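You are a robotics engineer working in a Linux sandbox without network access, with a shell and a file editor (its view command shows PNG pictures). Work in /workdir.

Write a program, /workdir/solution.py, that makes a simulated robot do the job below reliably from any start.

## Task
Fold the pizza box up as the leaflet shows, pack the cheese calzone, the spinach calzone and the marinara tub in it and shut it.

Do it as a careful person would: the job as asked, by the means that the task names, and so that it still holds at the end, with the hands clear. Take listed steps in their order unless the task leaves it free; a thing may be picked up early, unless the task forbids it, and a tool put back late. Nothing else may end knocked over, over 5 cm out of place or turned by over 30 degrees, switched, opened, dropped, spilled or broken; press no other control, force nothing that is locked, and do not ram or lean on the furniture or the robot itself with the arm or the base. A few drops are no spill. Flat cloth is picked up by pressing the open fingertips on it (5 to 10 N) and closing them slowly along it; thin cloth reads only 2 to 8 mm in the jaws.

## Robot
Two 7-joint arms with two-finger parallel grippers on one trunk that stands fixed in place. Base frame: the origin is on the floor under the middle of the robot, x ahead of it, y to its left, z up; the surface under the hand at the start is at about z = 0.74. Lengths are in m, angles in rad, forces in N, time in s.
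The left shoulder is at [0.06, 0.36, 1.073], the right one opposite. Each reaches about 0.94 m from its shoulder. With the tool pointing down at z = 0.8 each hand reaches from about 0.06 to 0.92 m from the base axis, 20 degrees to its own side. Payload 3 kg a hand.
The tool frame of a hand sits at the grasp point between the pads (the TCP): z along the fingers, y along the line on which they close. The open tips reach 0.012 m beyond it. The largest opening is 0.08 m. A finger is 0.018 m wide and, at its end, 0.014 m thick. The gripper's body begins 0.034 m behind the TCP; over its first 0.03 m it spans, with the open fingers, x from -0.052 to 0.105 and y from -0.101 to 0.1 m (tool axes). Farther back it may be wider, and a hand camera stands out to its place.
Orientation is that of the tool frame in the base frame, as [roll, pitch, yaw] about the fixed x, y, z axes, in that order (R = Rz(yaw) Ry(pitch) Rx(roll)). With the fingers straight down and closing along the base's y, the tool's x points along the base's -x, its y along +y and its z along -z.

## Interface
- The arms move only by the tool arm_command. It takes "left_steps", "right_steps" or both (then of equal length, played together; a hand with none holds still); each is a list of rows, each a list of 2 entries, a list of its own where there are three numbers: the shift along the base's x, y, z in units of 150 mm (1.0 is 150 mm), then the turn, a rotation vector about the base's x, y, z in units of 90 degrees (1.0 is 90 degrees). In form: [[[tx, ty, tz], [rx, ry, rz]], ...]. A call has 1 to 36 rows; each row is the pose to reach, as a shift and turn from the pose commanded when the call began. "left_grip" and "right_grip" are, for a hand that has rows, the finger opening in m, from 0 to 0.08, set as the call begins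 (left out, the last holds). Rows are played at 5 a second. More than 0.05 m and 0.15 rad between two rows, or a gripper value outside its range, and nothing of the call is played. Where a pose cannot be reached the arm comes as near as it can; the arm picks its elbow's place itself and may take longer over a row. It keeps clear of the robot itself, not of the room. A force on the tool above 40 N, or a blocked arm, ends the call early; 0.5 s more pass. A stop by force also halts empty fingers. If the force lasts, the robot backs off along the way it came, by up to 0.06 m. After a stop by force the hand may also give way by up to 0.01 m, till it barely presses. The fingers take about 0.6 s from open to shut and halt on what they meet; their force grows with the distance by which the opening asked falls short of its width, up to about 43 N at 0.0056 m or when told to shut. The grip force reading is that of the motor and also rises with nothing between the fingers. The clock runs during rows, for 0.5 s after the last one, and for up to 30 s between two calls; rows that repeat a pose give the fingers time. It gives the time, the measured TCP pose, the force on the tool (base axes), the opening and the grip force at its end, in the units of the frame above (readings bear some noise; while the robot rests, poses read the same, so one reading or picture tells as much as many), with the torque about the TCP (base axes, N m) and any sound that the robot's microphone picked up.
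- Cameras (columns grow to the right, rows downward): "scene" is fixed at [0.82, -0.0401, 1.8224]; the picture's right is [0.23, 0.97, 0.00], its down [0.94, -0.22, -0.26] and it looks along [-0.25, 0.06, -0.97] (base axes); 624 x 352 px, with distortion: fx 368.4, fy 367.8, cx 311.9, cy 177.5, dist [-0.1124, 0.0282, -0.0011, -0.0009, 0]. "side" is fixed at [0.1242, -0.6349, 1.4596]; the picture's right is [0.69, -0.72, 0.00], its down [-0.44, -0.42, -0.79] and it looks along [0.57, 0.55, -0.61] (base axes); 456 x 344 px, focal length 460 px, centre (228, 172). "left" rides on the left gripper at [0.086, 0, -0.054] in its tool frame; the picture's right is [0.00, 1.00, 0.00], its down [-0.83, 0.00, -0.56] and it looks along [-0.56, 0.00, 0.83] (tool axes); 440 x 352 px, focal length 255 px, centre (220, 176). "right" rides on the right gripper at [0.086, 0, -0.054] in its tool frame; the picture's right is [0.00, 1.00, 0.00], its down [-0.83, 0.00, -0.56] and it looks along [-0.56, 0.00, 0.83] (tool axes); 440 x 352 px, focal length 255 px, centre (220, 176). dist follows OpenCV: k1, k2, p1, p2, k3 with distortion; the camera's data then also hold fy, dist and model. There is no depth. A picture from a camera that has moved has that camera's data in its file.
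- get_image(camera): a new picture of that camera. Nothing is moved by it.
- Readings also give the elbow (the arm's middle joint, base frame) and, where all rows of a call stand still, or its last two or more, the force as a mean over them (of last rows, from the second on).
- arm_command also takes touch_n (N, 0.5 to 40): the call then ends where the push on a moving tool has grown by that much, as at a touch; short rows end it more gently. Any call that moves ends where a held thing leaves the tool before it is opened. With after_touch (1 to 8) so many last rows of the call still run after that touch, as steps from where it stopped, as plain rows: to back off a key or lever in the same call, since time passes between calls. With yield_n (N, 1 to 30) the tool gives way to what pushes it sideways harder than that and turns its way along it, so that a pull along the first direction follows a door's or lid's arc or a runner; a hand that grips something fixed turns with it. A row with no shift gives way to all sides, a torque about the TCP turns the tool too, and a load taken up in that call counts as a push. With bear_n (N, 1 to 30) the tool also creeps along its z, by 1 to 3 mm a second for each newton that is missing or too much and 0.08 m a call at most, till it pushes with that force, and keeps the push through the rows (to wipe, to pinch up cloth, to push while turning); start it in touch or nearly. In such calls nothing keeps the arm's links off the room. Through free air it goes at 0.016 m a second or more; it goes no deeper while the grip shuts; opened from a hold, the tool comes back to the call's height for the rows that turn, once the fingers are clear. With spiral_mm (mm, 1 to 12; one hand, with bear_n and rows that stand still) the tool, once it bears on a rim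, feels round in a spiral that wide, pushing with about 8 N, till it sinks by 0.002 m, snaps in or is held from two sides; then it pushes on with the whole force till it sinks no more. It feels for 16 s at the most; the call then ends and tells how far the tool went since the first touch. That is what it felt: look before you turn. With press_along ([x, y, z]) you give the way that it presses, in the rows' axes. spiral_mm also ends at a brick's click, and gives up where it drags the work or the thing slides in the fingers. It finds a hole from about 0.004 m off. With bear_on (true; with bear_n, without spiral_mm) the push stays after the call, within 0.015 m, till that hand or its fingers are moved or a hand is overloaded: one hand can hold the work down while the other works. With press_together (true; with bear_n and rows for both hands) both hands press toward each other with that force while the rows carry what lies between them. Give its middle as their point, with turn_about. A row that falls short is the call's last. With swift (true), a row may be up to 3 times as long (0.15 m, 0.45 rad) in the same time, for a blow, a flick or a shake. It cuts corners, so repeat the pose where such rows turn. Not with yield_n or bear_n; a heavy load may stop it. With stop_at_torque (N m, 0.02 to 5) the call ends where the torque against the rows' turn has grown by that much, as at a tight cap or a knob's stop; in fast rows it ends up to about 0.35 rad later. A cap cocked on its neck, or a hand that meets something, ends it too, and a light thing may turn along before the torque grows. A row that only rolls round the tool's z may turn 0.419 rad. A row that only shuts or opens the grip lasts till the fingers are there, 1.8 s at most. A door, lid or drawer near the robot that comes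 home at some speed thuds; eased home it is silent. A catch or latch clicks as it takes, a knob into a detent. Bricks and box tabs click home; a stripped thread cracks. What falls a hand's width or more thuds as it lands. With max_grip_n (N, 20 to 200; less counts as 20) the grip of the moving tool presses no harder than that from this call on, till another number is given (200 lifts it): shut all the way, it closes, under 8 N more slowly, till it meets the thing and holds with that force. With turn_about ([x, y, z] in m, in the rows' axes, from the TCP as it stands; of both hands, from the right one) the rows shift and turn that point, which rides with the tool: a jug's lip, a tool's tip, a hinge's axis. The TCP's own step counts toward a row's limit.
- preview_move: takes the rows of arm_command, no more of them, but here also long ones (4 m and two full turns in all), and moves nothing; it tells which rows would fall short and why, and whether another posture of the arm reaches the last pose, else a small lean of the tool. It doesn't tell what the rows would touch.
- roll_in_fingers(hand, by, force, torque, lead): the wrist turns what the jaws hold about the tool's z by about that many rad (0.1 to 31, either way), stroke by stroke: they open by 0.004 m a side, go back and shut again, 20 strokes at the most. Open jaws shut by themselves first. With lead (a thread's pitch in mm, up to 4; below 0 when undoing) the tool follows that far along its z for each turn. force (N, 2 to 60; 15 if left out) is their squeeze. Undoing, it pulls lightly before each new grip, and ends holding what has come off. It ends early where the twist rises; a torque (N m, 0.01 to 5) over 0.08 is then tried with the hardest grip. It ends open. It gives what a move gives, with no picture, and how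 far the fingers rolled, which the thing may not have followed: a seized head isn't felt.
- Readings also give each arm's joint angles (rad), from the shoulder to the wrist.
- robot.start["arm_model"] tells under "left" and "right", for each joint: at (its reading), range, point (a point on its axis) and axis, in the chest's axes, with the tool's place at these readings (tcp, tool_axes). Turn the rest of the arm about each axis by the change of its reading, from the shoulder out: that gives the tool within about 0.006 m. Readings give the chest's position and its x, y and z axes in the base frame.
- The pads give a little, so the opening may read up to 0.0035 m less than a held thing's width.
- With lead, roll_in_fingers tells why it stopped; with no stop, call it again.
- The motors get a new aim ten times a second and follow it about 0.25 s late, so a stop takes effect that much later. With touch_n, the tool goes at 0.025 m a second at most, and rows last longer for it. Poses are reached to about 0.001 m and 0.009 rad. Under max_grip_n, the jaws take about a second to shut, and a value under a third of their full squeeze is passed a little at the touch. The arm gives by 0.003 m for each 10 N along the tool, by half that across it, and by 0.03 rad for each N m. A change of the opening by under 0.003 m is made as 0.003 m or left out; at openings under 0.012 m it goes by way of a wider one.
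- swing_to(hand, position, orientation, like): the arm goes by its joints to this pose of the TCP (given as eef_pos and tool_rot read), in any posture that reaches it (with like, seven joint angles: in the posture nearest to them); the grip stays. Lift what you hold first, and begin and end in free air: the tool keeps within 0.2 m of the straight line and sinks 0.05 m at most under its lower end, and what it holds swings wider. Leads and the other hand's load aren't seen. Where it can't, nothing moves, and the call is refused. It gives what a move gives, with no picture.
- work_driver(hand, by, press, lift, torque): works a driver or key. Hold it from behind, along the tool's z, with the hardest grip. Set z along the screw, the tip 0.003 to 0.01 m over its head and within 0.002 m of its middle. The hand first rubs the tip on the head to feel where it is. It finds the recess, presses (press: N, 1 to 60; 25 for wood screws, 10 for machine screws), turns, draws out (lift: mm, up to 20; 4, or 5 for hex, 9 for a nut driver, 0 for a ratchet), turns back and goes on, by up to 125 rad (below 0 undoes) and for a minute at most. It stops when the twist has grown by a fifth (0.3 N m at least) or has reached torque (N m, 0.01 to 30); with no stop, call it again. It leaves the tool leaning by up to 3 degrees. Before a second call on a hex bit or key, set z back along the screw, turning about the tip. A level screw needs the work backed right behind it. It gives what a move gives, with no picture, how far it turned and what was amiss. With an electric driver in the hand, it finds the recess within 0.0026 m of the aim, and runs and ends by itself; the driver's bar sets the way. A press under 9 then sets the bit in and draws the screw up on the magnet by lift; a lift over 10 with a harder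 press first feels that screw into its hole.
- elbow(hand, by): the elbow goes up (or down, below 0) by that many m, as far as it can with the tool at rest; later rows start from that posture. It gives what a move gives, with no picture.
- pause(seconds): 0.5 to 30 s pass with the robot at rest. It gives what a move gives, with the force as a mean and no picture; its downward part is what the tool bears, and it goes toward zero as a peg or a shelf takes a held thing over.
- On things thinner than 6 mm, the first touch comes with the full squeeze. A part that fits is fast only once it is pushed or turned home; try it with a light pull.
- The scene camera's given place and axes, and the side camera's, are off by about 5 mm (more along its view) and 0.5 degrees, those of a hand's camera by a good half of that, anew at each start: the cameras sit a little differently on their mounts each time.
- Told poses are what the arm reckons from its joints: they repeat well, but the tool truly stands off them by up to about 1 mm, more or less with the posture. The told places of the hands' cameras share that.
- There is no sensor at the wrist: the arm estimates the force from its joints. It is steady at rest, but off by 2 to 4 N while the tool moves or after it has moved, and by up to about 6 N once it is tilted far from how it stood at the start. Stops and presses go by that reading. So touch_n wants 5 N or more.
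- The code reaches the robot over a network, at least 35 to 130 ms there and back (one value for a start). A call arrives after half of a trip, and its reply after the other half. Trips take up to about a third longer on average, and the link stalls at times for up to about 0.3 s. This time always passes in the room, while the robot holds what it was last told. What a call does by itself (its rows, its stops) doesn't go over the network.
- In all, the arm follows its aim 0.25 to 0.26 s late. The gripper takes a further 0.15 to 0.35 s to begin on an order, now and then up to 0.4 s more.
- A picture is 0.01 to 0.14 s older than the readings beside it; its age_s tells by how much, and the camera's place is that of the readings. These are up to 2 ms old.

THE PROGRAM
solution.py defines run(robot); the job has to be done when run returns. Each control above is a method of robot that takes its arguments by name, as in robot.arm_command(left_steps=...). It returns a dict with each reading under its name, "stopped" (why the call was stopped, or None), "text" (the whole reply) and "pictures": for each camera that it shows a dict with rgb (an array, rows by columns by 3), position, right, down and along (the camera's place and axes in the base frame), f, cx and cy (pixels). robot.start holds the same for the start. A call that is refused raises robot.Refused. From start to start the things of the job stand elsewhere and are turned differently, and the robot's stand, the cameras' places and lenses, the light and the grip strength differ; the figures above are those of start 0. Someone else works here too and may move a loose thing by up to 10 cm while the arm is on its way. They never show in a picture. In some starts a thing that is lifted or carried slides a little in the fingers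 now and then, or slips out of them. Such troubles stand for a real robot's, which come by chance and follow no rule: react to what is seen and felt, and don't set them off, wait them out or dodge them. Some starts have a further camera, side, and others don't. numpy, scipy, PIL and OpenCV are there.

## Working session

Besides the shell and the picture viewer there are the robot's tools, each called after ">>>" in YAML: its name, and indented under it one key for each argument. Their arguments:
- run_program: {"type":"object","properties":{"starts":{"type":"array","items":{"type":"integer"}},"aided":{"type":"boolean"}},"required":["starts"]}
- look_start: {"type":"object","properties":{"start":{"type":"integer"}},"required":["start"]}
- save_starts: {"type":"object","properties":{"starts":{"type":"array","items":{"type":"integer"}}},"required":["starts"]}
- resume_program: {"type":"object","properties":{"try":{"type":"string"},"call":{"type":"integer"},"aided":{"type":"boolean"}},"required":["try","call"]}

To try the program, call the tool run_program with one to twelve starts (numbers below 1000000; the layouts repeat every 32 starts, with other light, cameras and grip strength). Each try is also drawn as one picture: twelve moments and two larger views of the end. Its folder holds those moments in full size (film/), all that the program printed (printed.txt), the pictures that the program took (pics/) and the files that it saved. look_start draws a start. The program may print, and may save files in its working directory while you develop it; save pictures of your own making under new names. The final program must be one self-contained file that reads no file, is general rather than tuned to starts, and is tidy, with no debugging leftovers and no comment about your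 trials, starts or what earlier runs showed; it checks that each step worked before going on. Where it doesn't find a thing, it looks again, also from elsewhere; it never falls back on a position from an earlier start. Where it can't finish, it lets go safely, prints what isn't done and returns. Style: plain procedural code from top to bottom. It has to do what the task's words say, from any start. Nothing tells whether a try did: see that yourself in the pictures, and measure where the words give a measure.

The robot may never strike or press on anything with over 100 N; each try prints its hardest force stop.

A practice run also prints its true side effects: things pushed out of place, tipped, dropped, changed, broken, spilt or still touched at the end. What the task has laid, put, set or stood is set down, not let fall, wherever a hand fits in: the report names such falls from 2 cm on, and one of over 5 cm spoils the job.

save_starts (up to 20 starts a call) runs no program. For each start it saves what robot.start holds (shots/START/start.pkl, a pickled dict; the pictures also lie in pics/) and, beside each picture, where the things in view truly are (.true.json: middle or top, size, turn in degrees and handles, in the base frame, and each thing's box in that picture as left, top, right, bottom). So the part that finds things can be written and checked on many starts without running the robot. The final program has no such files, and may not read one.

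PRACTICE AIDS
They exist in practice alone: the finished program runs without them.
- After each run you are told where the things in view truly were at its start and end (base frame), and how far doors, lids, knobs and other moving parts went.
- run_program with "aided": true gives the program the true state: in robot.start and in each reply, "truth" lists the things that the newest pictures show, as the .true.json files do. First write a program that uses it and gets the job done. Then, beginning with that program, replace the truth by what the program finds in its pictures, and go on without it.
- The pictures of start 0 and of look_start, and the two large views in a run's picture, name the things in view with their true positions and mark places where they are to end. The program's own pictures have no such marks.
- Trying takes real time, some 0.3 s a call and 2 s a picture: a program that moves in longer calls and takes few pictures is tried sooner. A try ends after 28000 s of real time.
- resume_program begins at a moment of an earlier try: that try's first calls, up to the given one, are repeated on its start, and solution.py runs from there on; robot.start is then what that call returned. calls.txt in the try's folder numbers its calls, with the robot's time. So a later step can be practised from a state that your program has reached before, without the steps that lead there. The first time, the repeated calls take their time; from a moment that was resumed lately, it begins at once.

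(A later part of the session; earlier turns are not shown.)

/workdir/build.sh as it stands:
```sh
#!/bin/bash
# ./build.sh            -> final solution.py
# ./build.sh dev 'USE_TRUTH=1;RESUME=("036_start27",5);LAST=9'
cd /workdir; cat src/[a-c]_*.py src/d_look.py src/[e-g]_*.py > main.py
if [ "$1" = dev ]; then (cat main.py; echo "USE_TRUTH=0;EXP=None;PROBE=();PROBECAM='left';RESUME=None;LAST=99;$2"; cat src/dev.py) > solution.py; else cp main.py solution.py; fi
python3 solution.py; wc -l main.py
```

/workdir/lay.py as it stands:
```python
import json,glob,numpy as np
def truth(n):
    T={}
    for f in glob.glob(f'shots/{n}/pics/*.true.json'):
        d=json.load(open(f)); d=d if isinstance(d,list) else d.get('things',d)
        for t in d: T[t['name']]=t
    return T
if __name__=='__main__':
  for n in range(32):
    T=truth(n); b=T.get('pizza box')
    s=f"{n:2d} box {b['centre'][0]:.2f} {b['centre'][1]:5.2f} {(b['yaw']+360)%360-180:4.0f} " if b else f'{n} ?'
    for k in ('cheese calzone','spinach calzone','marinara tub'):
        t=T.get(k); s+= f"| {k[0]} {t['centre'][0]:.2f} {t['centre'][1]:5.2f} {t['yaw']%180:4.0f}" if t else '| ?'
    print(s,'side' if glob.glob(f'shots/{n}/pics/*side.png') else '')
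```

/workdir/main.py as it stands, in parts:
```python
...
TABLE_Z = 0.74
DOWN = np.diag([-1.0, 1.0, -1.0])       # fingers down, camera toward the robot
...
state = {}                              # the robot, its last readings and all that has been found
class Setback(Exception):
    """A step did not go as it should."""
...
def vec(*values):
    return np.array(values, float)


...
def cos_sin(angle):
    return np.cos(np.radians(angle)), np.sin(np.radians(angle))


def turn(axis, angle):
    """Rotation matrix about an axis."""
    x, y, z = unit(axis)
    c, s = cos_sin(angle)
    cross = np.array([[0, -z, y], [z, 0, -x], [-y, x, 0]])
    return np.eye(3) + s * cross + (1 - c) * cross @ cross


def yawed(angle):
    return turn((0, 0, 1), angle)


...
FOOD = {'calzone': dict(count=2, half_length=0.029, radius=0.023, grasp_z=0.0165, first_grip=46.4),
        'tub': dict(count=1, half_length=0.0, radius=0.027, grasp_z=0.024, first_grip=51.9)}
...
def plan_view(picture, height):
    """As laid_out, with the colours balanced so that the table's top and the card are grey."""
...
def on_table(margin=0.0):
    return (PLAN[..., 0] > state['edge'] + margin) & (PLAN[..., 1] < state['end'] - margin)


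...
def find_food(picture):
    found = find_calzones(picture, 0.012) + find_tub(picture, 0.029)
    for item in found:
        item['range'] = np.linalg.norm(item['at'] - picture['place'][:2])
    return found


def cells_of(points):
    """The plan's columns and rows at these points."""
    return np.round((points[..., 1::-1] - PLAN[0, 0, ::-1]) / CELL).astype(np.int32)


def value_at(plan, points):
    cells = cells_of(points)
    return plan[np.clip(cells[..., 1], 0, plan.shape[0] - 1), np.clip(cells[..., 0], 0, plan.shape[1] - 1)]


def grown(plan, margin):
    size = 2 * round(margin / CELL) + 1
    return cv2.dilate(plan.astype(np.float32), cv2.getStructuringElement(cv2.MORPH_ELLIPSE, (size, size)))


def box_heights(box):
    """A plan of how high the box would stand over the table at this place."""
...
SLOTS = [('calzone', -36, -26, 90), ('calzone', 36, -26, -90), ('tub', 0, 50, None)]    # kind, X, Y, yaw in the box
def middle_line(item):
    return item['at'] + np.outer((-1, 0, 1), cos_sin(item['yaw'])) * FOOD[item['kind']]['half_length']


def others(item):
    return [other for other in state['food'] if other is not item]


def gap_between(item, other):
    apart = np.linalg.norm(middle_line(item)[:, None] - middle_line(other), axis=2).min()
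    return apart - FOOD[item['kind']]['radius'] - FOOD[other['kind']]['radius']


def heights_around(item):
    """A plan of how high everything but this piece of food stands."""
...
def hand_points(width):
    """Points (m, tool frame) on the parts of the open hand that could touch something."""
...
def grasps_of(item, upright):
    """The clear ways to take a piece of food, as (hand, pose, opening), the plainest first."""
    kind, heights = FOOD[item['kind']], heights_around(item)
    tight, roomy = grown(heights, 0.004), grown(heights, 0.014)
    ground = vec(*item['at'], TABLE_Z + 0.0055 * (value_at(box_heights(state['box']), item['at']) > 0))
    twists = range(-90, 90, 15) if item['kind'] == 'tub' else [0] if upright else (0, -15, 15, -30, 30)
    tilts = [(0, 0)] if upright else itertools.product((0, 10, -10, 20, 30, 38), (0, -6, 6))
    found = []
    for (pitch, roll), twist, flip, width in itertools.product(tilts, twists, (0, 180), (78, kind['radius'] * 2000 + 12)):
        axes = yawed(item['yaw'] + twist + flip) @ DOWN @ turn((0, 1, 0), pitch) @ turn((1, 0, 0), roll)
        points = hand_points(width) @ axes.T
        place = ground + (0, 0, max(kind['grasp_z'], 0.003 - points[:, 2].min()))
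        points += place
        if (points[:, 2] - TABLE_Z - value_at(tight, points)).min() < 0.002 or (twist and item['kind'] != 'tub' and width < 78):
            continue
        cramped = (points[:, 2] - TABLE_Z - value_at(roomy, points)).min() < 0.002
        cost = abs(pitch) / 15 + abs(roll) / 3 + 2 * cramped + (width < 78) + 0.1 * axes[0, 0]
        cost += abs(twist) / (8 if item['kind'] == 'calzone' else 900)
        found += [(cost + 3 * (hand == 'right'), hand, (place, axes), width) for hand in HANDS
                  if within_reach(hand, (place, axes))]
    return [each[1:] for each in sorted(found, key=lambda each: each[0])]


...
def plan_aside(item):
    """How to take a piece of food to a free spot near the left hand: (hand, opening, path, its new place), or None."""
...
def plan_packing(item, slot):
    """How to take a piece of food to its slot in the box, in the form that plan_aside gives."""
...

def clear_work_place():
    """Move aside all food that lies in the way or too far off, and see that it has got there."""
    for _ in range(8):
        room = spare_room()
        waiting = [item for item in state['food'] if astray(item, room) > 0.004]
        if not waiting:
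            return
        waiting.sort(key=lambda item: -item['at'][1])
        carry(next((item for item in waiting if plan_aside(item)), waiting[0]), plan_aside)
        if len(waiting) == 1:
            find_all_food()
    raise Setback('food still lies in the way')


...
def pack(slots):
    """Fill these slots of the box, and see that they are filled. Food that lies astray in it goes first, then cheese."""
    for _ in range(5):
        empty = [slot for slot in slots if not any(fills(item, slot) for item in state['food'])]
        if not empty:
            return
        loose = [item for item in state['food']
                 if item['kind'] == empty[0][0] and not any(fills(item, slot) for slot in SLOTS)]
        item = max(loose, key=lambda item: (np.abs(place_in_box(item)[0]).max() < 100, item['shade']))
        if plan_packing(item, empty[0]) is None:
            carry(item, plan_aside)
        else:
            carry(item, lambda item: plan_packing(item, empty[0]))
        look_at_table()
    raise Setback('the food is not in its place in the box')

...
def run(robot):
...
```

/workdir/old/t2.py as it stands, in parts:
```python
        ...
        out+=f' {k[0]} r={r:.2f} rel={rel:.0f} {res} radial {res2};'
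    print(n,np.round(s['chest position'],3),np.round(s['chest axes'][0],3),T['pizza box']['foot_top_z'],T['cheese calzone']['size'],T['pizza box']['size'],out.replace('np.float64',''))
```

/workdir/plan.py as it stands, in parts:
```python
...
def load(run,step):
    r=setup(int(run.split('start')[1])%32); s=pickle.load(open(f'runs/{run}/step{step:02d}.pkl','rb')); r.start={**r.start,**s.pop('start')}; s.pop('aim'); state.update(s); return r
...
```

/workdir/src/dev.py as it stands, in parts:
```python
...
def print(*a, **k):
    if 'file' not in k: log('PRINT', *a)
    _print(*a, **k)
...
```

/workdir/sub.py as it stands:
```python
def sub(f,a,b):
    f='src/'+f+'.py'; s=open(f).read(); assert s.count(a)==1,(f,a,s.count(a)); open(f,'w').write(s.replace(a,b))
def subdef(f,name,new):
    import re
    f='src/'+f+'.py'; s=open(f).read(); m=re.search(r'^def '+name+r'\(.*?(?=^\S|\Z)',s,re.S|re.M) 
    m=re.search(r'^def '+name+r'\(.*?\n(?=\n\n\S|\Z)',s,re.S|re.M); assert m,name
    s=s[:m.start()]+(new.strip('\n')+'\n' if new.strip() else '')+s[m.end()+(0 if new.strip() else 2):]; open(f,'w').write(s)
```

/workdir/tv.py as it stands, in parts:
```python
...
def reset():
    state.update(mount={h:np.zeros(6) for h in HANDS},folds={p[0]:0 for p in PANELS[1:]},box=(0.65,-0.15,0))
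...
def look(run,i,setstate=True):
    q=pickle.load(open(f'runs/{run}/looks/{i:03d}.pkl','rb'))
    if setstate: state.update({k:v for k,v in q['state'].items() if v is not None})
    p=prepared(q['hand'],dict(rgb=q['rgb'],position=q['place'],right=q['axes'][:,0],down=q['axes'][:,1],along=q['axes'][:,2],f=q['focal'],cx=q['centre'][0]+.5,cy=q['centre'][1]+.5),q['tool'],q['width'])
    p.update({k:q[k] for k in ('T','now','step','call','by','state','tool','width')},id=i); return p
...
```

```bash
cd /workdir; grep -l "no longer where" runs/*/printed.txt | wc -l; ls runs | wc -l;  grep -l "no longer where" runs/*/printed.txt; sed -n 395,416p runs/081_start122/log.txt | cut -c1-200; cat runs/081_start122/printed.txt
```

```text
11
158
runs/057_start4/printed.txt
runs/059_start31/printed.txt
runs/060_start56/printed.txt
runs/067_start8/printed.txt
runs/068_start14/printed.txt
runs/068_start17/printed.txt
runs/073_start23/printed.txt
runs/076_start103/printed.txt
runs/077_start108/printed.txt
runs/080_start119/printed.txt
runs/081_start122/printed.txt
[496] squeeze:926<carry:980  L(-313.0 29.9 16.9) F(-1.2 -0.9 0.2) op54.0/0.2
[497] squeeze:927<carry:980  L(-313.0 29.9 16.9) F(-1.3 -0.7 0.3) op50.0/0.1
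[498] squeeze:928<carry:980  L(-313.0 29.9 16.9) F(-1.1 -0.6 0.3) op45.6/3.3
[500] bring:964<carry:983  L(-312.9 29.5 25.2) F(-1.5 -0.9 -1.7) op45.6/2.5
[501] bring:964<carry:983  L(-312.9 29.3 83.3) F(-0.5 1.1 -2.3) op45.6/2.8
[502] bring:964<carry:983  L(-221.3 11.0 85.1) F(-1.7 -0.9 0.1) op45.6/2.4
[503] bring:964<carry:983  L(-129.2 -8.1 86.9) F(-0.0 -1.3 -1.0) op45.6/3.3
[504] bring:964<carry:983  L(-36.4 -25.2 88.1) F(-0.2 -0.2 -1.4) op45.6/3.2
[505] bring:964<carry:985  L(-36.5 -26.1 22.1) F(1.1 -0.8 -0.9) op45.6/3.8
[506] carry:989<pack:1034  L(-36.7 -26.2 22.3) F(1.2 -0.6 -0.3) op51.7/0.0
[507] carry:992<pack:1034  L(-36.3 -26.5 112.4) F(-1.0 -0.1 -1.4) op51.7/0.1
[508] travel:267<view:341  L(-36.6 -26.4 179.9) F(0.3 -0.9 0.4) op51.7/0.0
[509] travel:271<view:341 SW L(2.8 -104.2 397.7) F(-1.2 -0.5 -1.3) op51.7/0.2
[510] view:343<locate_box:705  L(2.8 -104.3 398.0) F(-0.8 -0.3 -1.1) op79.8/0.1
[513] travel:271<view:341 SW L(-120.7 -121.7 375.7) F(0.4 -0.4 -0.3) op79.8/0.0
FIT [52, 53] share 0.85 at (605.2 -1.7 -89.6) err (3.0 0.3 0.4) {'back wall': (29, 29.2)} TRUE {}
[516] travel:271<view:341 SW L(0.6 53.6 273.8) F(-1.0 0.0 0.1) op79.8/0.1
FOOD [52, 53, 54] False c(574.4 37.9)-4e(-5.6 3.9) c(707.5 200.5)152e(-2.5 -1.5)
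[519] travel:271<view:341 SW L(-221.5 36.0 395.4) F(-2.4 -2.2 -1.3) op79.8/0.0
FOOD [52, 53, 54, 55] True c(574.4 37.9)-4e(-5.6 3.9) c(710.3 203.4)151e(0.3 1.4) t(740.0 301.0)0e(-0.0 2.0)
==== STEP 12 call 522 t=1286.9 cpu=65: pack the spinach calzone 
[523] travel:271<hover_over:949 SW L(-203.7 106.4 220.7) F(-0.0 -0.3 -0.1) op79.8/0.0
Setback: the calzone is no longer where it was
Setback: the calzone cannot be reached
Setback: the calzone cannot be reached
Setback: the calzone cannot be reached
Setback: the calzone cannot be reached
Setback: the calzone cannot be reached
Setback: the calzone cannot be reached
Not done: pack the spinach calzone
```

```bash
cd /workdir && for f in $(grep -l "no longer where" runs/*/printed.txt); do d=$(dirname $f); [ -f $d/log.txt ] && { echo "== $d"; awk '/==== STEP/{s=$3} /^FOOD/{last=$0; if(w&&/True/){print "  after:",substr($0,index($0,"True")); w=0}} /no longer where/{print "step",s,"before:",substr(last,index(last,"True")); w=1}' $d/log.txt | cut -c1-200; }; done
```

```text
== runs/057_start4
step 1 before: True c(561.8 30.0)67e(-0.2 -2.0) t(809.4 86.0)0e(-0.6 -1.0) c(825.8 -37.1)73e(-4.2 -0.1)
  after: True c(562.2 34.2)66e(0.2 2.2) t(756.0 17.9)0e(-1.0 -2.1) c(823.1 -41.8)65e(-6.9 -4.8)
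== runs/059_start31
step 1 before: True c(615.6 171.0)-38e(1.6 1.0) t(797.6 166.0)0e(-0.4 1.0) c(851.3 43.3)26e(-2.7 1.3)
  after: True c(615.8 170.3)-38e(1.8 0.3) t(797.3 165.8)0e(-0.7 0.8) c(803.8 24.6)28e(-2.2 1.6)
== runs/060_start56
step 11 before: True c(532.2 223.4)-23e(1.2 -1.6) c(649.4 281.6)174e(-1.6 -4.4) t(812.9 282.0)0e(-1.1 -3.0)
  after: True c(584.4 141.9)-24e(0.4 -1.1) c(649.7 281.5)174e(-1.3 -4.5) t(810.0 282.0)0e(-4.0 -3.0)
== runs/067_start8
step 1 before: True c(551.3 210.8)-116e(2.3 -1.2) c(675.2 45.9)174e(1.2 0.9) t(686.0 269.0)0e(-1.0 0.0)
  after: True c(548.4 284.4)-116e(2.4 -1.6) t(686.0 269.0)0e(-1.0 0.0) c(699.8 137.2)169e(-0.2 0.2)
== runs/068_start14
step 12 before: True c(565.4 43.2)-11e(-9.6 9.2) c(514.5 282.0)79e(-0.5 -4.0) t(757.1 203.8)0e(-3.9 -1.2)
  after: True c(566.0 36.9)-5e(-9.0 2.9) c(608.2 275.2)78e(-2.8 -2.8) t(756.7 203.6)0e(-4.3 -1.4)
== runs/068_start17
step 12 before: True t(560.0 198.0)0e(-1.0 -1.0) c(563.2 44.8)-13e(-10.8 8.8) c(825.5 269.0)-33e(-3.5 -1.0)
  after: True t(560.3 198.3)0e(-0.7 -0.7) c(562.5 44.8)-14e(-11.5 8.8) c(855.6 194.9)-36e(-4.4 -0.1)
== runs/073_start23
step  before: True c(673.6 91.4)-44e(2.6 1.4) c(536.3 55.3)24e(3.3 4.3) t(809.8 123.7)0e(-0.2 1.7)
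step  before: True c(673.6 91.4)-44e(2.6 1.4) c(536.3 55.3)24e(3.3 4.3) t(809.8 123.7)0e(-0.2 1.7)
== runs/080_start119
step 1 before: True c(671.2 90.2)-44e(0.2 0.2) c(533.8 53.7)23e(0.8 2.7) t(808.4 122.0)0e(-1.6 0.0)
  after: True c(670.6 91.3)-44e(-0.4 1.3) c(534.3 54.0)23e(1.3 3.0) t(749.0 165.0)0e(-2.0 3.0)
== runs/081_start122
step 1 before: True c(655.4 161.0)149e(2.4 -1.0) c(798.2 198.6)-109e(-0.8 -1.4) t(819.5 74.7)0e(1.5 2.7)
  after: True c(710.7 203.1)151e(0.7 1.1) c(797.8 201.4)-108e(-1.2 1.4) t(814.4 72.0)0e(-3.6 0.0)
```

```bash
cd /workdir && cat src/c_table.py; nproc
```

```text
# ---------------------------------------------------------------- seeing the table and the food

CELL = 0.002
PLAN = np.dstack(np.meshgrid(np.arange(0.3, 1.06, CELL), np.arange(-0.56, 0.62, CELL), indexing='ij'))
FOOD = {'calzone': dict(count=2, half_length=0.029, radius=0.023, grasp_z=0.0165, first_grip=46.4),
        'tub': dict(count=1, half_length=0.0, radius=0.027, grasp_z=0.024, first_grip=51.9)}


def laid_out(picture, height):
    """The picture laid out on a level plane above the table, and the cells that it shows."""
    pixels = project(picture, np.dstack([PLAN, np.full(PLAN.shape[:2], TABLE_Z + height)]))
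    return sample(picture['rgb'], pixels) + 4, sample(picture['free'], pixels) > 0.99


def plan_view(picture, height):
    """As laid_out, with the colours balanced so that the table's top and the card are grey."""
    colour, seen = laid_out(picture, height)
    tint = colour[seen & on_table()]
    tint /= tint.mean(axis=1, keepdims=True)
    greyest = np.ptp(tint, axis=1) <= np.percentile(np.ptp(tint, axis=1), 50)
    return colour / np.median(tint[greyest], axis=0), seen


def on_table(margin=0.0):
    return (PLAN[..., 0] > state['edge'] + margin) & (PLAN[..., 1] < state['end'] - margin)


def table_borders(picture):
    """The x of the table's near edge and the y of its left end: the lines where the reddish floor gives way to grey."""
    colour, seen = laid_out(picture, 0)
    warmth = np.log(colour[..., 0] / colour[..., 2])
    seen &= grown(box_heights(state['box']), 0.006) == 0

    def border(warmth, seen, places):
        depth = 6
        warmth, seen = (cv2.blur(plan.astype(np.float32), (1, depth - 1)) for plan in (warmth, seen))
        fall = (warmth[:-depth] - warmth[depth:] - 0.1).clip(0) * (seen[:-depth] * seen[depth:] > 0.99)
        row = np.argmax(np.sum(fall.clip(0, 0.3), axis=1))
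        if np.sum(fall[row] > 0.08) < 70:
            return None
        weights = fall[:, fall[row] > 0.08].sum(axis=1) * (np.abs(np.arange(len(fall)) - row) <= depth)
        return np.average((places[:-depth] + places[depth:]) / 2, weights=weights)

    edge = border(warmth, seen & (PLAN[..., 0] < state['box'][0]), PLAN[:, 0, 0])
    end = border(warmth.T[::-1], (seen & (PLAN[..., 1] > picture['place'][1])).T[::-1], PLAN[0, ::-1, 1])
    return edge, PLAN[..., 1][seen].max() if end is None else end


def slit_shade(colour, at, yaw):
    """How much paler than its crust the slits in a calzone's top are: cheese is paler, spinach darker."""
    bright = np.float32(colour[..., 0] + colour[..., 1])
    top = (np.abs((PLAN - at) @ yawed(yaw)[:2, :2]) < (0.026, 0.009)).all(axis=2)
    return np.percentile(np.log(bright / cv2.medianBlur(bright, 5))[top], (5, 95)).sum()


def find_calzones(picture, height):
    """Golden-brown patches of the right size. The yaw runs along one, with its straight side to the left."""
    colour, seen = plan_view(picture, height)
    red, green, blue = np.moveaxis(colour, 2, 0)
    golden = seen & on_table(0.004) & (red - blue > 0.22 * (red + blue)) & (green - blue > 0.25 * (red - blue))
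    golden = cv2.morphologyEx(golden.astype(np.uint8), cv2.MORPH_CLOSE, np.ones((3, 3), np.uint8))
    golden = cv2.morphologyEx(golden, cv2.MORPH_OPEN, np.ones((3, 3), np.uint8))
    count, labels = cv2.connectedComponents(golden)
    rim = cv2.dilate((~seen).astype(np.uint8), np.ones((5, 5), np.uint8)) > 0
    found = []
    for label in range(1, count):
        cells = PLAN[labels == label]
        if not 2000e-6 < len(cells) * CELL ** 2 < 6000e-6 or rim[labels == label].any():
            continue
        middle = cells.mean(axis=0)
        along = np.linalg.svd(cells - middle, full_matrices=False)[2][0]
        axes = np.array([along, (-along[1], along[0])])
        local = (cells - middle) @ axes.T
        low, high = np.percentile(local, (0.5, 99.5), axis=0)
        if 0.08 < high[0] - low[0] < 0.13:
            way = along * np.sign(np.mean(local[:, 0] ** 2 * local[:, 1]))
            at, yaw = middle + (low + high) / 2 @ axes, np.degrees(np.arctan2(way[1], way[0]))
            found.append(dict(kind='calzone', at=at, yaw=yaw, shade=slit_shade(colour, at, yaw)))
    return found


def find_tub(picture, height):
    """A white disc of the lid's size, ringed by a darker ground or by the tub's own red wall."""
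    colour, seen = plan_view(picture, height)
    pale = cv2.GaussianBlur(colour.min(axis=2), (0, 0), 0.7)
    red = (colour[..., 0] > 1.5 * colour[..., 1:].max(axis=2)) & (colour[..., 1] < 1.35 * colour[..., 2])

    def ring(image, radius):
        shifts = [np.round(vec(*cos_sin(angle)) * radius / CELL).astype(int) for angle in range(0, 360, 15)]
        return np.array([np.roll(image, shift, axis=(0, 1)) for shift in shifts])

    inside, outside = ring(pale, 0.0235), ring(pale, 0.0305)
    score = np.clip((inside - outside) / (0.4 * inside), 0, 1).mean(axis=0)
    score += np.minimum(ring(red & seen, 0.0305).mean(axis=0), 0.3)
    score *= ring(seen, 0.0305).all(axis=0) & on_table(0.01) & (inside.min(axis=0) > 0.7 * inside.max(axis=0))
    best = np.unravel_index(np.argmax(score), score.shape)
    if score[best] < 0.76:
        return []
    near = (np.linalg.norm(PLAN - PLAN[best], axis=2) < 0.01) * np.clip(score - 0.8 * score[best], 0, None)
    return [dict(kind='tub', at=np.tensordot(near, PLAN, 2) / near.sum(), yaw=0.0, shade=0.0)]


def find_food(picture):
    found = find_calzones(picture, 0.012) + find_tub(picture, 0.029)
    for item in found:
        item['range'] = np.linalg.norm(item['at'] - picture['place'][:2])
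    return found


def cells_of(points):
    """The plan's columns and rows at these points."""
    return np.round((points[..., 1::-1] - PLAN[0, 0, ::-1]) / CELL).astype(np.int32)


def value_at(plan, points):
    cells = cells_of(points)
    return plan[np.clip(cells[..., 1], 0, plan.shape[0] - 1), np.clip(cells[..., 0], 0, plan.shape[1] - 1)]


def grown(plan, margin):
    size = 2 * round(margin / CELL) + 1
    return cv2.dilate(plan.astype(np.float32), cv2.getStructuringElement(cv2.MORPH_ELLIPSE, (size, size)))


def box_heights(box):
    """A plan of how high the box would stand over the table at this place."""
    heights = np.zeros(PLAN.shape[:2], np.float32)
    slabs = box_slabs({'x': box[0] * 1000, 'y': box[1] * 1000, 'yaw': box[2], **state['folds']})
    for slab in sorted(slabs, key=lambda corners: corners[:, 2].max()):
        cv2.fillConvexPoly(heights, cv2.convexHull(cells_of(slab)), slab[:, 2].max() - TABLE_Z)
    return heights


def leaflet_heights(pictures):
    """A plan of how high the leaflet stands: a broad white thing beyond the blank, leaning away from its foot."""
    blank = grown(box_heights(state['box']), 0.008) > 0
    white = np.zeros(PLAN.shape[:2], bool)
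    for picture in pictures:
        colour, seen = plan_view(picture, 0)
        pale, table = colour.min(axis=2), seen & on_table(0.01)
        least = max(1.5 * np.percentile(pale[table & ~blank], 35), 0.75 * np.percentile(pale[table], 98))
        patch = (table & ~blank & (pale > least)).astype(np.uint8)
        patch = cv2.morphologyEx(patch, cv2.MORPH_CLOSE, np.ones((3, 3), np.uint8))
        white |= cv2.erode(patch, np.ones((4, 45), np.uint8), borderValue=0) > 0
    white = cv2.dilate(white.astype(np.uint8), np.ones((6, 45), np.uint8)) > 0
    return np.cumsum(np.maximum.accumulate(white, axis=0), axis=0) * CELL * np.tan(np.radians(60))

2
```

```bash
cd /workdir && cat > p.py <<'EOF'
from sub import *
sub('e_food','''        if plan_packing(item, empty[0]) is None:
            carry(item, plan_aside)
        else:
            carry(item, lambda item: plan_packing(item, empty[0]))
''','''        carry(item, lambda item: plan_packing(item, empty[0]) or plan_aside(item))
''')
EOF
PYTHONPATH=. python3 p.py && ./build.sh && cat > t21.py <<'EOF'
import pickle, numpy as np, time, types, glob, sys, copy
import main as M
from main import *
from multiprocessing import Pool
cv2.setNumThreads(1)
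STEP=int(sys.argv[1]); N=int(sys.argv[2])
runs=sorted(glob.glob('runs/079_*')+glob.glob('runs/08[01]_*'))
def one(k):
    rng=np.random.default_rng(k); run=runs[k%len(runs)]
    step=STEP if STEP<11 else rng.integers(11,14)
    try: S=pickle.load(open(f'{run}/step{step:02d}.pkl','rb'))
    except Exception: return k,None
    start=S.pop('start'); state.update(S); state['robot']=types.SimpleNamespace(start=start)
    hist=[]
    def do_move(item):
        for _ in range(200):
            new=dict(item,at=item['at']+rng.uniform(.05,.1)*np.array(cos_sin(rng.uniform(0,360))))
            r=FOOD[item['kind']]['radius']; line=middle_line(new)
            if min(gap_between(new,o) for o in others(item))<0.008: continue
            if value_at(grown(box_heights(state['box'])+(state['leaflet']>0),r+0.008),line).max()>0: continue
            if not value_at(on_table(r+.005),line).all(): continue
            item.update(new); hist.append(('MOVED',item['kind'],(item['at']*1000).round(),round(item['yaw']))); return True
    moved=[False]; when=rng.integers(0,3) if STEP<11 else 0; cnt=[0]
    def carry(item,plan):
        if not moved[0] and cnt[0]>=when:
            moved[0]=True
            if do_move(item): raise Setback('moved')
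        cnt[0]+=1
        p=plan(item)
        if p is None: hist.append(('NONE',item['kind'],(item['at']*1000).round(),round(item['yaw']),len(grasps_of(item,False)))); raise RuntimeError
        item.update(p[3]); item['at']=item['at']+rng.normal(0,.0015,2); hist.append((p[0][0],item['kind'][0],(item['at']*1000).round()))
    M.carry=carry; M.look_at_table=lambda:None; M.find_all_food=lambda:None
    t=time.time(); ok=True
    todo=[clear_work_place] if STEP<11 else [lambda c=c:pack(SLOTS[:c]) for c in range(step-10,4)]
    for f in todo:
        for tr in range(3):
            try: f(); break
            except Setback as e:
                if str(e)!='moved': hist.append(str(e))
            except RuntimeError: ok=False; break
        else: ok=False
        if not ok: break
    return k,(ok,run[5:],step,hist,round(time.time()-t),[(i['kind'][0],(i['at']*1000).round(),round(i['yaw'])) for i in state['food']],np.round(state['box'],3))
if __name__=='__main__':
    ks=range(N) if len(sys.argv)<4 else eval(sys.argv[3])
    n=bad=0
    with Pool(2) as p:
        for k,r in p.imap_unordered(one,ks):
            if r is None: continue
            n+=1; bad+=not r[0]
            if not r[0] or len(r[3])>6 or len(sys.argv)>3: print(k,*r,flush=True)
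    print('cases',n,'bad',bad)
EOF
time OMP_NUM_THREADS=1 OPENBLAS_NUM_THREADS=1 timeout 500 python3 t21.py 11 96 2>&1 | sed 's/array//g;s/np.float64//g' | cut -c1-400
```

```text
1656 main.py
multiprocessing.pool.RemoteTraceback: 
"""
Traceback (most recent call last):
  File "/workdir/t21.py", line 37, in one
    try: f(); break
         ~^^
  File "/workdir/t21.py", line 34, in <lambda>
    todo=[clear_work_place] if STEP<11 else [lambda c=c:pack(SLOTS[:c]) for c in range(step-10,4)]
                                                        ~~~~^^^^^^^^^^^
  File "/workdir/main.py", line 1030, in pack
    item = max(loose, key=lambda item: (np.abs(place_in_box(item)[0]).max() < 100, item['shade']))
  File "/workdir/main.py", line 1030, in <lambda>
    item = max(loose, key=lambda item: (np.abs(place_in_box(item)[0]).max() < 100, item['shade']))
                                                                                   ~~~~^^^^^^^^^
KeyError: 'shade'
"""

The above exception was the direct cause of the following exception:

Traceback (most recent call last):
  File "/workdir/t21.py", line 48, in <module>
    for k,r in p.imap_unordered(one,ks):
               ~~~~~~~~~~~~~~~~^^^^^^^^
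KeyError: 'shade'
real	0m0.436s
user	0m0.354s
sys	0m0.074s
```

```bash
cd /workdir && sed -i "s/    hist=\[\]/    hist=[]; [i.setdefault('shade',0) for i in state['food']]/" t21.py && time OMP_NUM_THREADS=1 OPENBLAS_NUM_THREADS=1 timeout 400 python3 t21.py 11 96 2>&1 | sed 's/array//g;s/np.float64//g' | cut -c1-400
```

```text
11 False 080_start30 11 [('MOVED', 'calzone', ([599., 143.]), -168), ('NONE', 'calzone', ([599., 143.]), -168, 0)] 1 [('t', ([496., 210.]), 0), ('c', ([599., 143.]), -168), ('c', ([633., 296.]), 140)] [ 5.9900e-01 -2.0000e-03 -8.9444e+01]
77 False 081_start122 11 [('MOVED', 'calzone', ([801., 279.]), -109), ('NONE', 'calzone', ([801., 279.]), -109, 0)] 1 [('c', ([710., 204.]), 150), ('t', ([739., 301.]), 0), ('c', ([801., 279.]), -109)] [ 6.0500e-01 -2.0000e-03 -8.9614e+01]
cases 92 bad 2
real	0m17.287s
user	0m32.955s
sys	0m0.155s
```

```bash
cd /workdir && export OMP_NUM_THREADS=1 OPENBLAS_NUM_THREADS=1; time timeout 250 python3 t21.py 11 500 2>&1 | sed 's/array//g;s/np.float64//g;s/[][()]//g;s/  */ /g' | cut -c1-300;  time timeout 300 python3 t21.py 1 96 2>&1 | sed 's/array//g;s/np.float64//g;s/[][()]//g;s/  */ /g' | cut -c1-330
```

```text
11 False 080_start30 11 'MOVED', 'calzone', 599., 143., -168, 'NONE', 'calzone', 599., 143., -168, 0 2 't', 496., 210., 0, 'c', 599., 143., -168, 'c', 633., 296., 140 5.9900e-01 -2.0000e-03 -8.9444e+01
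77 False 081_start122 11 'MOVED', 'calzone', 801., 279., -109, 'NONE', 'calzone', 801., 279., -109, 0 3 'c', 710., 204., 150, 't', 739., 301., 0, 'c', 801., 279., -109 6.0500e-01 -2.0000e-03 -8.9614e+01
140 False 081_start120 12 'MOVED', 'calzone', 511., 142., -25, 'NONE', 'calzone', 511., 142., -25, 0 2 'c', 569., 32., -2, 'c', 511., 142., -25, 't', 811., 280., 0 6.0000e-01 -4.0000e-03 -9.0237e+01
201 False 080_start17 11 'MOVED', 'calzone', 624., 190., -94, 'NONE', 'calzone', 624., 190., -94, 0 2 't', 560., 198., 0, 'c', 624., 190., -94, 'c', 813., 281., -26 6.0000e-01 -1.0000e-03 -9.0495e+01
469 False 079_start116 11 'MOVED', 'calzone', 652., 381., -84, 'NONE', 'calzone', 652., 381., -84, 0 2 'c', 652., 381., -84, 'c', 759., 281., -97, 't', 710., 390., 0 6.5400e-01 -1.0000e-03 -9.0051e+01
cases 487 bad 5
28 False 081_start120 1 'l', 'c', 650., 285., 'MOVED', 'tub', 919., 64., 0, 'l', 'c', 801., 285., 'NONE', 'tub', 919., 64., 0, 4 21 'c', 650., 285., 173, 'c', 801., 285., 5, 't', 919., 64., 0 0.656 -0.294 8.062
real	2m15.446s
user	4m22.177s
sys	0m0.347s

real	5m0.020s
user	0m0.407s
sys	0m0.060s
```

```bash
cd /workdir && cat > p.py <<'EOF'
from sub import *
sub('e_food','''def clear_work_place():''','''def make_room(item):
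    """Where a neighbour leaves the fingers no room at a piece of food, take that neighbour aside."""
    neighbour = min(others(item), key=lambda other: gap_between(item, other))
    if gap_between(item, neighbour) < 0.03 and not grasps_of(item, upright=False):
        carry(neighbour, plan_aside)


def clear_work_place():''')
sub('e_food','''        carry(next((item for item in waiting if plan_aside(item)), waiting[0]), plan_aside)
''','''        item = next((item for item in waiting if plan_aside(item)), waiting[0])
        make_room(item)
        carry(item, plan_aside)
''')
sub('e_food','''        carry(item, lambda item: plan_packing''','''        make_room(item)
        carry(item, lambda item: plan_packing''')
sub('e_food','(0, -6, 6))','(0, -6, 6, -11, 11))')
sub('e_food','''abs(roll) / 3 + 2 * cramped''','''abs(roll) / 3 + 10 * (abs(roll) > 6) + 2 * cramped''')
EOF
PYTHONPATH=. python3 p.py && ./build.sh && export OMP_NUM_THREADS=1 OPENBLAS_NUM_THREADS=1; time timeout 250 python3 t21.py 11 500 "[11,77,140,201,469]" 2>&1 | sed 's/array//g;s/np.float64//g;s/[][()]//g;s/  */ /g' | cut -c1-300; sed -i 's/080_\*/08[01]_*/' t13.py; head -20 t13.py
```

```text
1666 main.py
11 False 080_start30 11 'MOVED', 'calzone', 599., 143., -168, 'NONE', 'calzone', 599., 143., -168, 0 3 't', 496., 210., 0, 'c', 599., 143., -168, 'c', 633., 296., 140 5.9900e-01 -2.0000e-03 -8.9444e+01
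77 True 081_start122 11 'MOVED', 'calzone', 801., 279., -109, 'l', 't', 708., 316., 'l', 'c', 579., 34., 'l', 'c', 581., -41., 'l', 't', 654., -1. 4 'c', 581., -41., 180, 't', 654., -1., 0, 'c', 579., 34., 0 6.0500e-01 -2.0000e-03 -8.9614e+01
140 False 081_start120 12 'MOVED', 'calzone', 511., 142., -25, 'NONE', 'calzone', 511., 142., -25, 0 2 'c', 569., 32., -2, 'c', 511., 142., -25, 't', 811., 280., 0 6.0000e-01 -4.0000e-03 -9.0237e+01
201 True 080_start17 11 'MOVED', 'calzone', 624., 190., -94, 'l', 't', 544., 288., 'l', 'c', 575., 35., 'l', 'c', 574., -36., 'l', 't', 652., -1. 2 't', 652., -1., 0, 'c', 575., 35., 0, 'c', 574., -36., -180 6.0000e-01 -1.0000e-03 -9.0495e+01
469 True 079_start116 11 'MOVED', 'calzone', 652., 381., -84, 'l', 't', 817., 391., 'l', 'c', 629., 34., 'l', 'c', 626., -38., 'l', 't', 705., -4. 2 'c', 629., 34., 0, 'c', 626., -38., -180, 't', 705., -4., 0 6.5400e-01 -1.0000e-03 -9.0051e+01
cases 5 bad 2
import glob,pickle,numpy as np
import main as M
for d in sorted(glob.glob('runs/06[078]*')+glob.glob('runs/070*')+glob.glob('runs/079*')+glob.glob('runs/080*')):
    try: s=pickle.load(open(d+'/step14.pkl','rb'))
    except Exception: continue
    M.state.update(s); out=[]
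    for slot in M.SLOTS:
        it=min((i for i in s['food'] if i['kind']==slot[0]),key=lambda i:np.linalg.norm(M.place_in_box(i)[0][:2]-slot[1:3]))
        at,y=M.place_in_box(it); out.append('%3.0f %3.0f %3.0f'%(*(at[:2]-slot[1:3]),0 if slot[3] is None else M.wrap(2*(y-slot[3]))/2))
    print(d[5:].ljust(13),' | '.join(out))
real	0m8.308s
user	0m13.849s
sys	0m0.159s
```

```bash
cd /workdir && cat > t22.py <<'EOF'
import pickle, numpy as np, time, types
from main import *
S=pickle.load(open('runs/080_start30/step11.pkl','rb'))
start=S.pop('start'); state.update(S); state['robot']=types.SimpleNamespace(start=start)
print(state['folds'])
it=state['food'][1]; print(it); it.update(at=vec(.599,.143),yaw=-168)
h=heights_around(it)
for x in (.5,.55,.6,.65,.7): print(x,[round(float(value_at(h,vec(x,y)))*1000) for y in np.arange(.08,.13,.004)])
tight=grown(h,.004)
for roll in (0,6,11,16,-6,-11,-16):
  for width in (78,58):
    axes=yawed(it['yaw'])@DOWN@turn((1,0,0),roll); P=hand_points(width); pts=P@axes.T
    z=max(.0165,.003-pts[:,2].min()); pts+=vec(*it['at'],TABLE_Z+z)
    c=pts[:,2]-TABLE_Z-value_at(tight,pts); print(roll,width,round(z*1000),round(c.min()*1000),P[c.argmin()]*1000)
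EOF
python3 t22.py; python3 t13.py | tail -12
```

```text
{'front wall': np.float64(90.06600845225556), 'wall top': 89, 'inner wall': 90, 'back wall': np.float64(28.52882126381122), 'lid': 0, 'lid flap': np.float64(61.121607162273364), 'right side': np.float64(87.78852987166515), 'right lid wing': np.float64(55.093335203461926), 'right back ear': 84, 'right front ear': 90, 'left side': np.float64(90.61157624837554), 'left lid wing': np.float64(56.27603546971934), 'left back ear': 84, 'left front ear': 90}
{'kind': 'calzone', 'at': array([0.65968616, 0.18810642]), 'yaw': np.float64(-168.29705089077828), 'range': np.float64(0.28061296702068206)}
0.5 [28, 28, 28, 0, 0, 0, 0, 0, 0, 0, 0, 0, 0]
0.55 [3, 3, 54, 54, 0, 0, 0, 0, 0, 0, 0, 0, 0]
0.6 [3, 3, 3, 54, 0, 0, 0, 0, 0, 0, 0, 0, 0]
0.65 [3, 3, 3, 54, 0, 0, 0, 0, 0, 0, 0, 0, 0]
0.7 [0, 0, 0, 0, 0, 0, 0, 0, 0, 0, 0, 0, 0]
0 78 16 -49 [-9. 53. 12.]
0 58 16 -27 [ -9.  47. -10.]
6 78 20 -51 [-9. 53. 12.]
6 58 19 -29 [ -9.  47. -10.]
11 78 25 -51 [-9. 53. 12.]
11 58 23 -30 [ -9.  47. -10.]
16 78 29 -51 [-9. 53. 12.]
16 58 26 -30 [ -9.  47. -10.]
-6 78 20 -39 [-9. 53. 12.]
-6 58 19 -42 [-9. 43. 12.]
-11 78 25 -30 [-9. 53. 12.]
-11 58 23 -34 [-9. 43. 12.]
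-16 78 29 -21 [-9. 53. 12.]
-16 58 26 -27 [-9. 43. 12.]
079_start108   -2  -2  -0 |   1  -2   2 |   1   1   0
079_start112   -5  -8  -7 |  -1   1   1 |  -1   2   0
079_start113  -10 -13 -16 |   1  -7   3 |  -1   1   0
079_start114   -7  -8  -9 |  -1   1   3 |  -0   1   0
079_start115   -0  -1  -1 |   2  -3   1 |   1   1   0
079_start116   -6  -9  -8 |  -1   0   1 |  -1   0   0
080_start117   -2 -10  -4 |   1  -1   1 |  -1   1   0
080_start118   -1  -1  -3 |   1  -7   3 |  -0   1   0
080_start119   -2   1  -2 |  -0   3  -2 |  -1   1   0
080_start17    -8 -11 -14 |   2  -9   3 |   1   1   0
080_start25     0  -1  -0 |   0  -2   2 |  -1   0   0
080_start30   -10 -12 -11 |  -0   0   1 |  -2   2   0
```

```bash
cd /workdir && cat > p.py <<'EOF'
from sub import *
sub('e_food','(0, -6, 6, -11, 11))','(0, -6, 6))')
sub('e_food','''abs(roll) / 3 + 10 * (abs(roll) > 6) + 2 * cramped''','''abs(roll) / 3 + 2 * cramped''')
EOF
PYTHONPATH=. python3 p.py && ./build.sh; sed -i "s/runs\/080\*'/runs\/08*'/" t13.py; python3 t13.py | tail -3; cat t6.py | head -30; sed -n '/^def snap/,/^def view/p' src/b_vision.py src/a_base.py
```

```text
1666 main.py
081_start120    1  -9  -4 |   3  -8   4 |   2   2   0
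081_start123   -0   0   0 |   2  -8   6 |  -1   0   0
081_start124   -1  -1  -1 |   1   1   3 |  -1   0   0
exec(open('tv.py').read())
run=sys.argv[1]; ids=[int(a) for a in sys.argv[2:]]
reset(); state['edge']=0.5; state['end']=0.45
ims=[]
for i in ids:
    p=look(run,i); state.setdefault('edge',0.5)
    ims.append(foodview(p,1.2))
tile(ims,3)
def snap(hand):
    """A picture from a hand's camera, with a mask of the pixels that the fingers leave free."""
    wait(0.5)
    return prepared(hand, state['robot'].get_image(camera=hand)['pictures'][hand], measured(hand), opening(hand))


def prepared(hand, shot, tool, width):
    picture = dict(hand=hand, rgb=shot['rgb'].astype(np.float32), place=np.array(shot['position']),
                   axes=np.column_stack([shot['right'], shot['down'], shot['along']]),
                   focal=shot['f'], centre=vec(shot['cx'], shot['cy']) - 0.5)
    pale = picture['rgb'].min(axis=2) - 0.6 * np.ptp(picture['rgb'], axis=2)
    picture['pale'] = cv2.GaussianBlur(pale.clip(0), (0, 0), 0.6)
    free = np.zeros(picture['pale'].shape, np.uint8)
    free[3:-3, 3:-3] = 1
    for side in (-1, 1):
        finger = [(x, side * (width / 2 + y), z) for x in (-12, 12)
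                  for y, z in ((-4, 14), (18, 14), (-4, -34), (32, -34))]
        pixels = project(picture, tool[0] + np.array(finger) / 1000 @ tool[1].T, np.zeros(6))
        cv2.fillConvexPoly(free, cv2.convexHull(pixels.astype(np.int32)), 0)
    picture['free'] = free.astype(np.float32)
    return picture


def project(picture, points, mount=None):
    """Pixels of points; mount is the camera's offset from its told place (mm, then degrees)."""
    mount = state['mount'][picture['hand']] if mount is None else mount
    seen = (points - picture['place']) @ picture['axes'] - mount[:3] / 1000
    seen = seen @ Rotation.from_rotvec(np.radians(mount[3:])).as_matrix()
    return picture['centre'] + picture['focal'] * seen[..., :2] / np.maximum(seen[..., 2:], 0.02)


def sample(image, pixels):
    """The image's values at pixels given as rows by columns by 2; zero outside it."""
    return cv2.remap(image, pixels.astype(np.float32), None, cv2.INTER_LINEAR)


def view_pose(target, distance, heading, slant):
```

```bash
cd /workdir && cat tv.py | head -50; cat > t23.py <<'EOF'
exec(open('tv.py').read())
reset(); state['edge']=0.5; state['end']=0.45
ims=[]
for run,i in [('081_start122',64),('081_start122',69),('081_start122',63),('081_start122',62)]:
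    p=look(run,i)
    colour,seen=plan_view(p,0.012)
    red,green,blue=np.moveaxis(colour,2,0)
    golden = seen & on_table(0.004) & (red - blue > 0.22 * (red + blue)) & (green - blue > 0.25 * (red - blue))
    c=cells_of(np.array(state['box'][:2])); sl=np.s_[c[1]-60:c[1]+60,c[0]-60:c[0]+60]
    a=np.clip(colour[sl]*1.3,0,255).astype(np.uint8); b=a.copy(); b[golden[sl]]=(255,0,0)
    print(i,[(f['at'].round(3),round(f['yaw']),round(f['range'],3)) for f in find_food(p)])
    ims.append(cv2.resize(np.vstack([a,b]),None,fx=3,fy=3,interpolation=cv2.INTER_NEAREST))
cv2.imwrite('v.png',np.hstack(ims)[...,::-1])
EOF
python3 t23.py
```

```text
import sys,time,pickle,json,glob
exec(open('src/a_base.py').read()); exec(open('src/b_vision.py').read()); exec(open('src/c_table.py').read())
from lay import truth
np.set_printoptions(precision=1,suppress=True,linewidth=160)
def draw(pic,g,sc=2):
    im=cv2.resize(pic['rgb'][:,:,::-1].astype(np.uint8),None,fx=sc,fy=sc,interpolation=cv2.INTER_CUBIC)
    sl=box_slabs(g); w,n=silhouette(pic,sl); px=project(pic,w@np.vstack(sl)); m,f,s=edge_offsets(pic,px,n,2)
    for p,mm,ff,ss in zip(px,m,f,s):
        if ss: cv2.circle(im,tuple(int(v*16) for v in (p+.5)*sc-.5),20,(0,255,0) if ff and abs(mm)<0.6 else (0,255,255) if ff and abs(mm)<1.2 else (0,0,255),-1,cv2.LINE_AA,4)
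    c,_=cv2.findContours((pic['free']<.5).astype(np.uint8),cv2.RETR_LIST,cv2.CHAIN_APPROX_SIMPLE); cv2.drawContours(im,[(x*sc).astype(np.int32) for x in c],-1,(255,0,0),1)
    return im
def reset():
    state.update(mount={h:np.zeros(6) for h in HANDS},folds={p[0]:0 for p in PANELS[1:]},box=(0.65,-0.15,0))
def startpic(n,h):
    s=pickle.load(open(f'shots/{n}/start.pkl','rb')); state['reply']=s
    return prepared(h,s['pictures'][h],measured(h),opening(h))
def look(run,i,setstate=True):
    q=pickle.load(open(f'runs/{run}/looks/{i:03d}.pkl','rb'))
    if setstate: state.update({k:v for k,v in q['state'].items() if v is not None})
    p=prepared(q['hand'],dict(rgb=q['rgb'],position=q['place'],right=q['axes'][:,0],down=q['axes'][:,1],along=q['axes'][:,2],f=q['focal'],cx=q['centre'][0]+.5,cy=q['centre'][1]+.5),q['tool'],q['width'])
    p.update({k:q[k] for k in ('T','now','step','call','by','state','tool','width')},id=i); return p
def tile(ims,cols,out='m.png'):
    h=max(i.shape[0] for i in ims); w=max(i.shape[1] for i in ims); rows=-(-len(ims)//cols); M=np.zeros((rows*h,cols*w,3),np.uint8)
    for k,i in enumerate(ims): M[k//cols*h:k//cols*h+i.shape[0],k%cols*w:k%cols*w+i.shape[1]]=i
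    cv2.imwrite(out,M)
def foodview(p,sc=1.5):
    im=cv2.resize(p['rgb'][:,:,::-1].astype(np.uint8),None,fx=sc,fy=sc,interpolation=cv2.INTER_CUBIC)
    P=lambda x:tuple(int(v) for v in (project(p,np.array(x))+.5)*sc)
    for it in find_food(p):
        z=TABLE_Z+(.012 if it['kind']=='calzone' else .029); d=np.array(cos_sin(it['yaw']))*(.052 if it['kind']=='calzone' else .027)
        cv2.line(im,P([*(it['at']-d),z]),P([*(it['at']+d),z]),(0,255,0),1); cv2.circle(im,P([*it['at'],z]),3,(0,255,0),1)
    for k,t in p['T'].items():
        if k in p['now'] and ('calz' in k or 'tub' in k): cv2.circle(im,P([*t['centre'][:2],TABLE_Z+(.012 if 'calz' in k else .029)]),2,(255,0,0),-1)
    cv2.putText(im,f"{p['id']} {p['by'][0]} c{p['call']}",(3,14),0,.5,(0,255,255),1); return im
64 [(array([0.6, 0. ]), -12, np.float64(0.058))]
69 [(array([0.6, 0. ]), 0, np.float64(0.047))]
63 [(array([0.6, 0. ]), -8, np.float64(0.193))]
62 [(array([0.6, 0. ]), -14, np.float64(0.131)), (array([0.7, 0.2]), 152, np.float64(0.322))]
```

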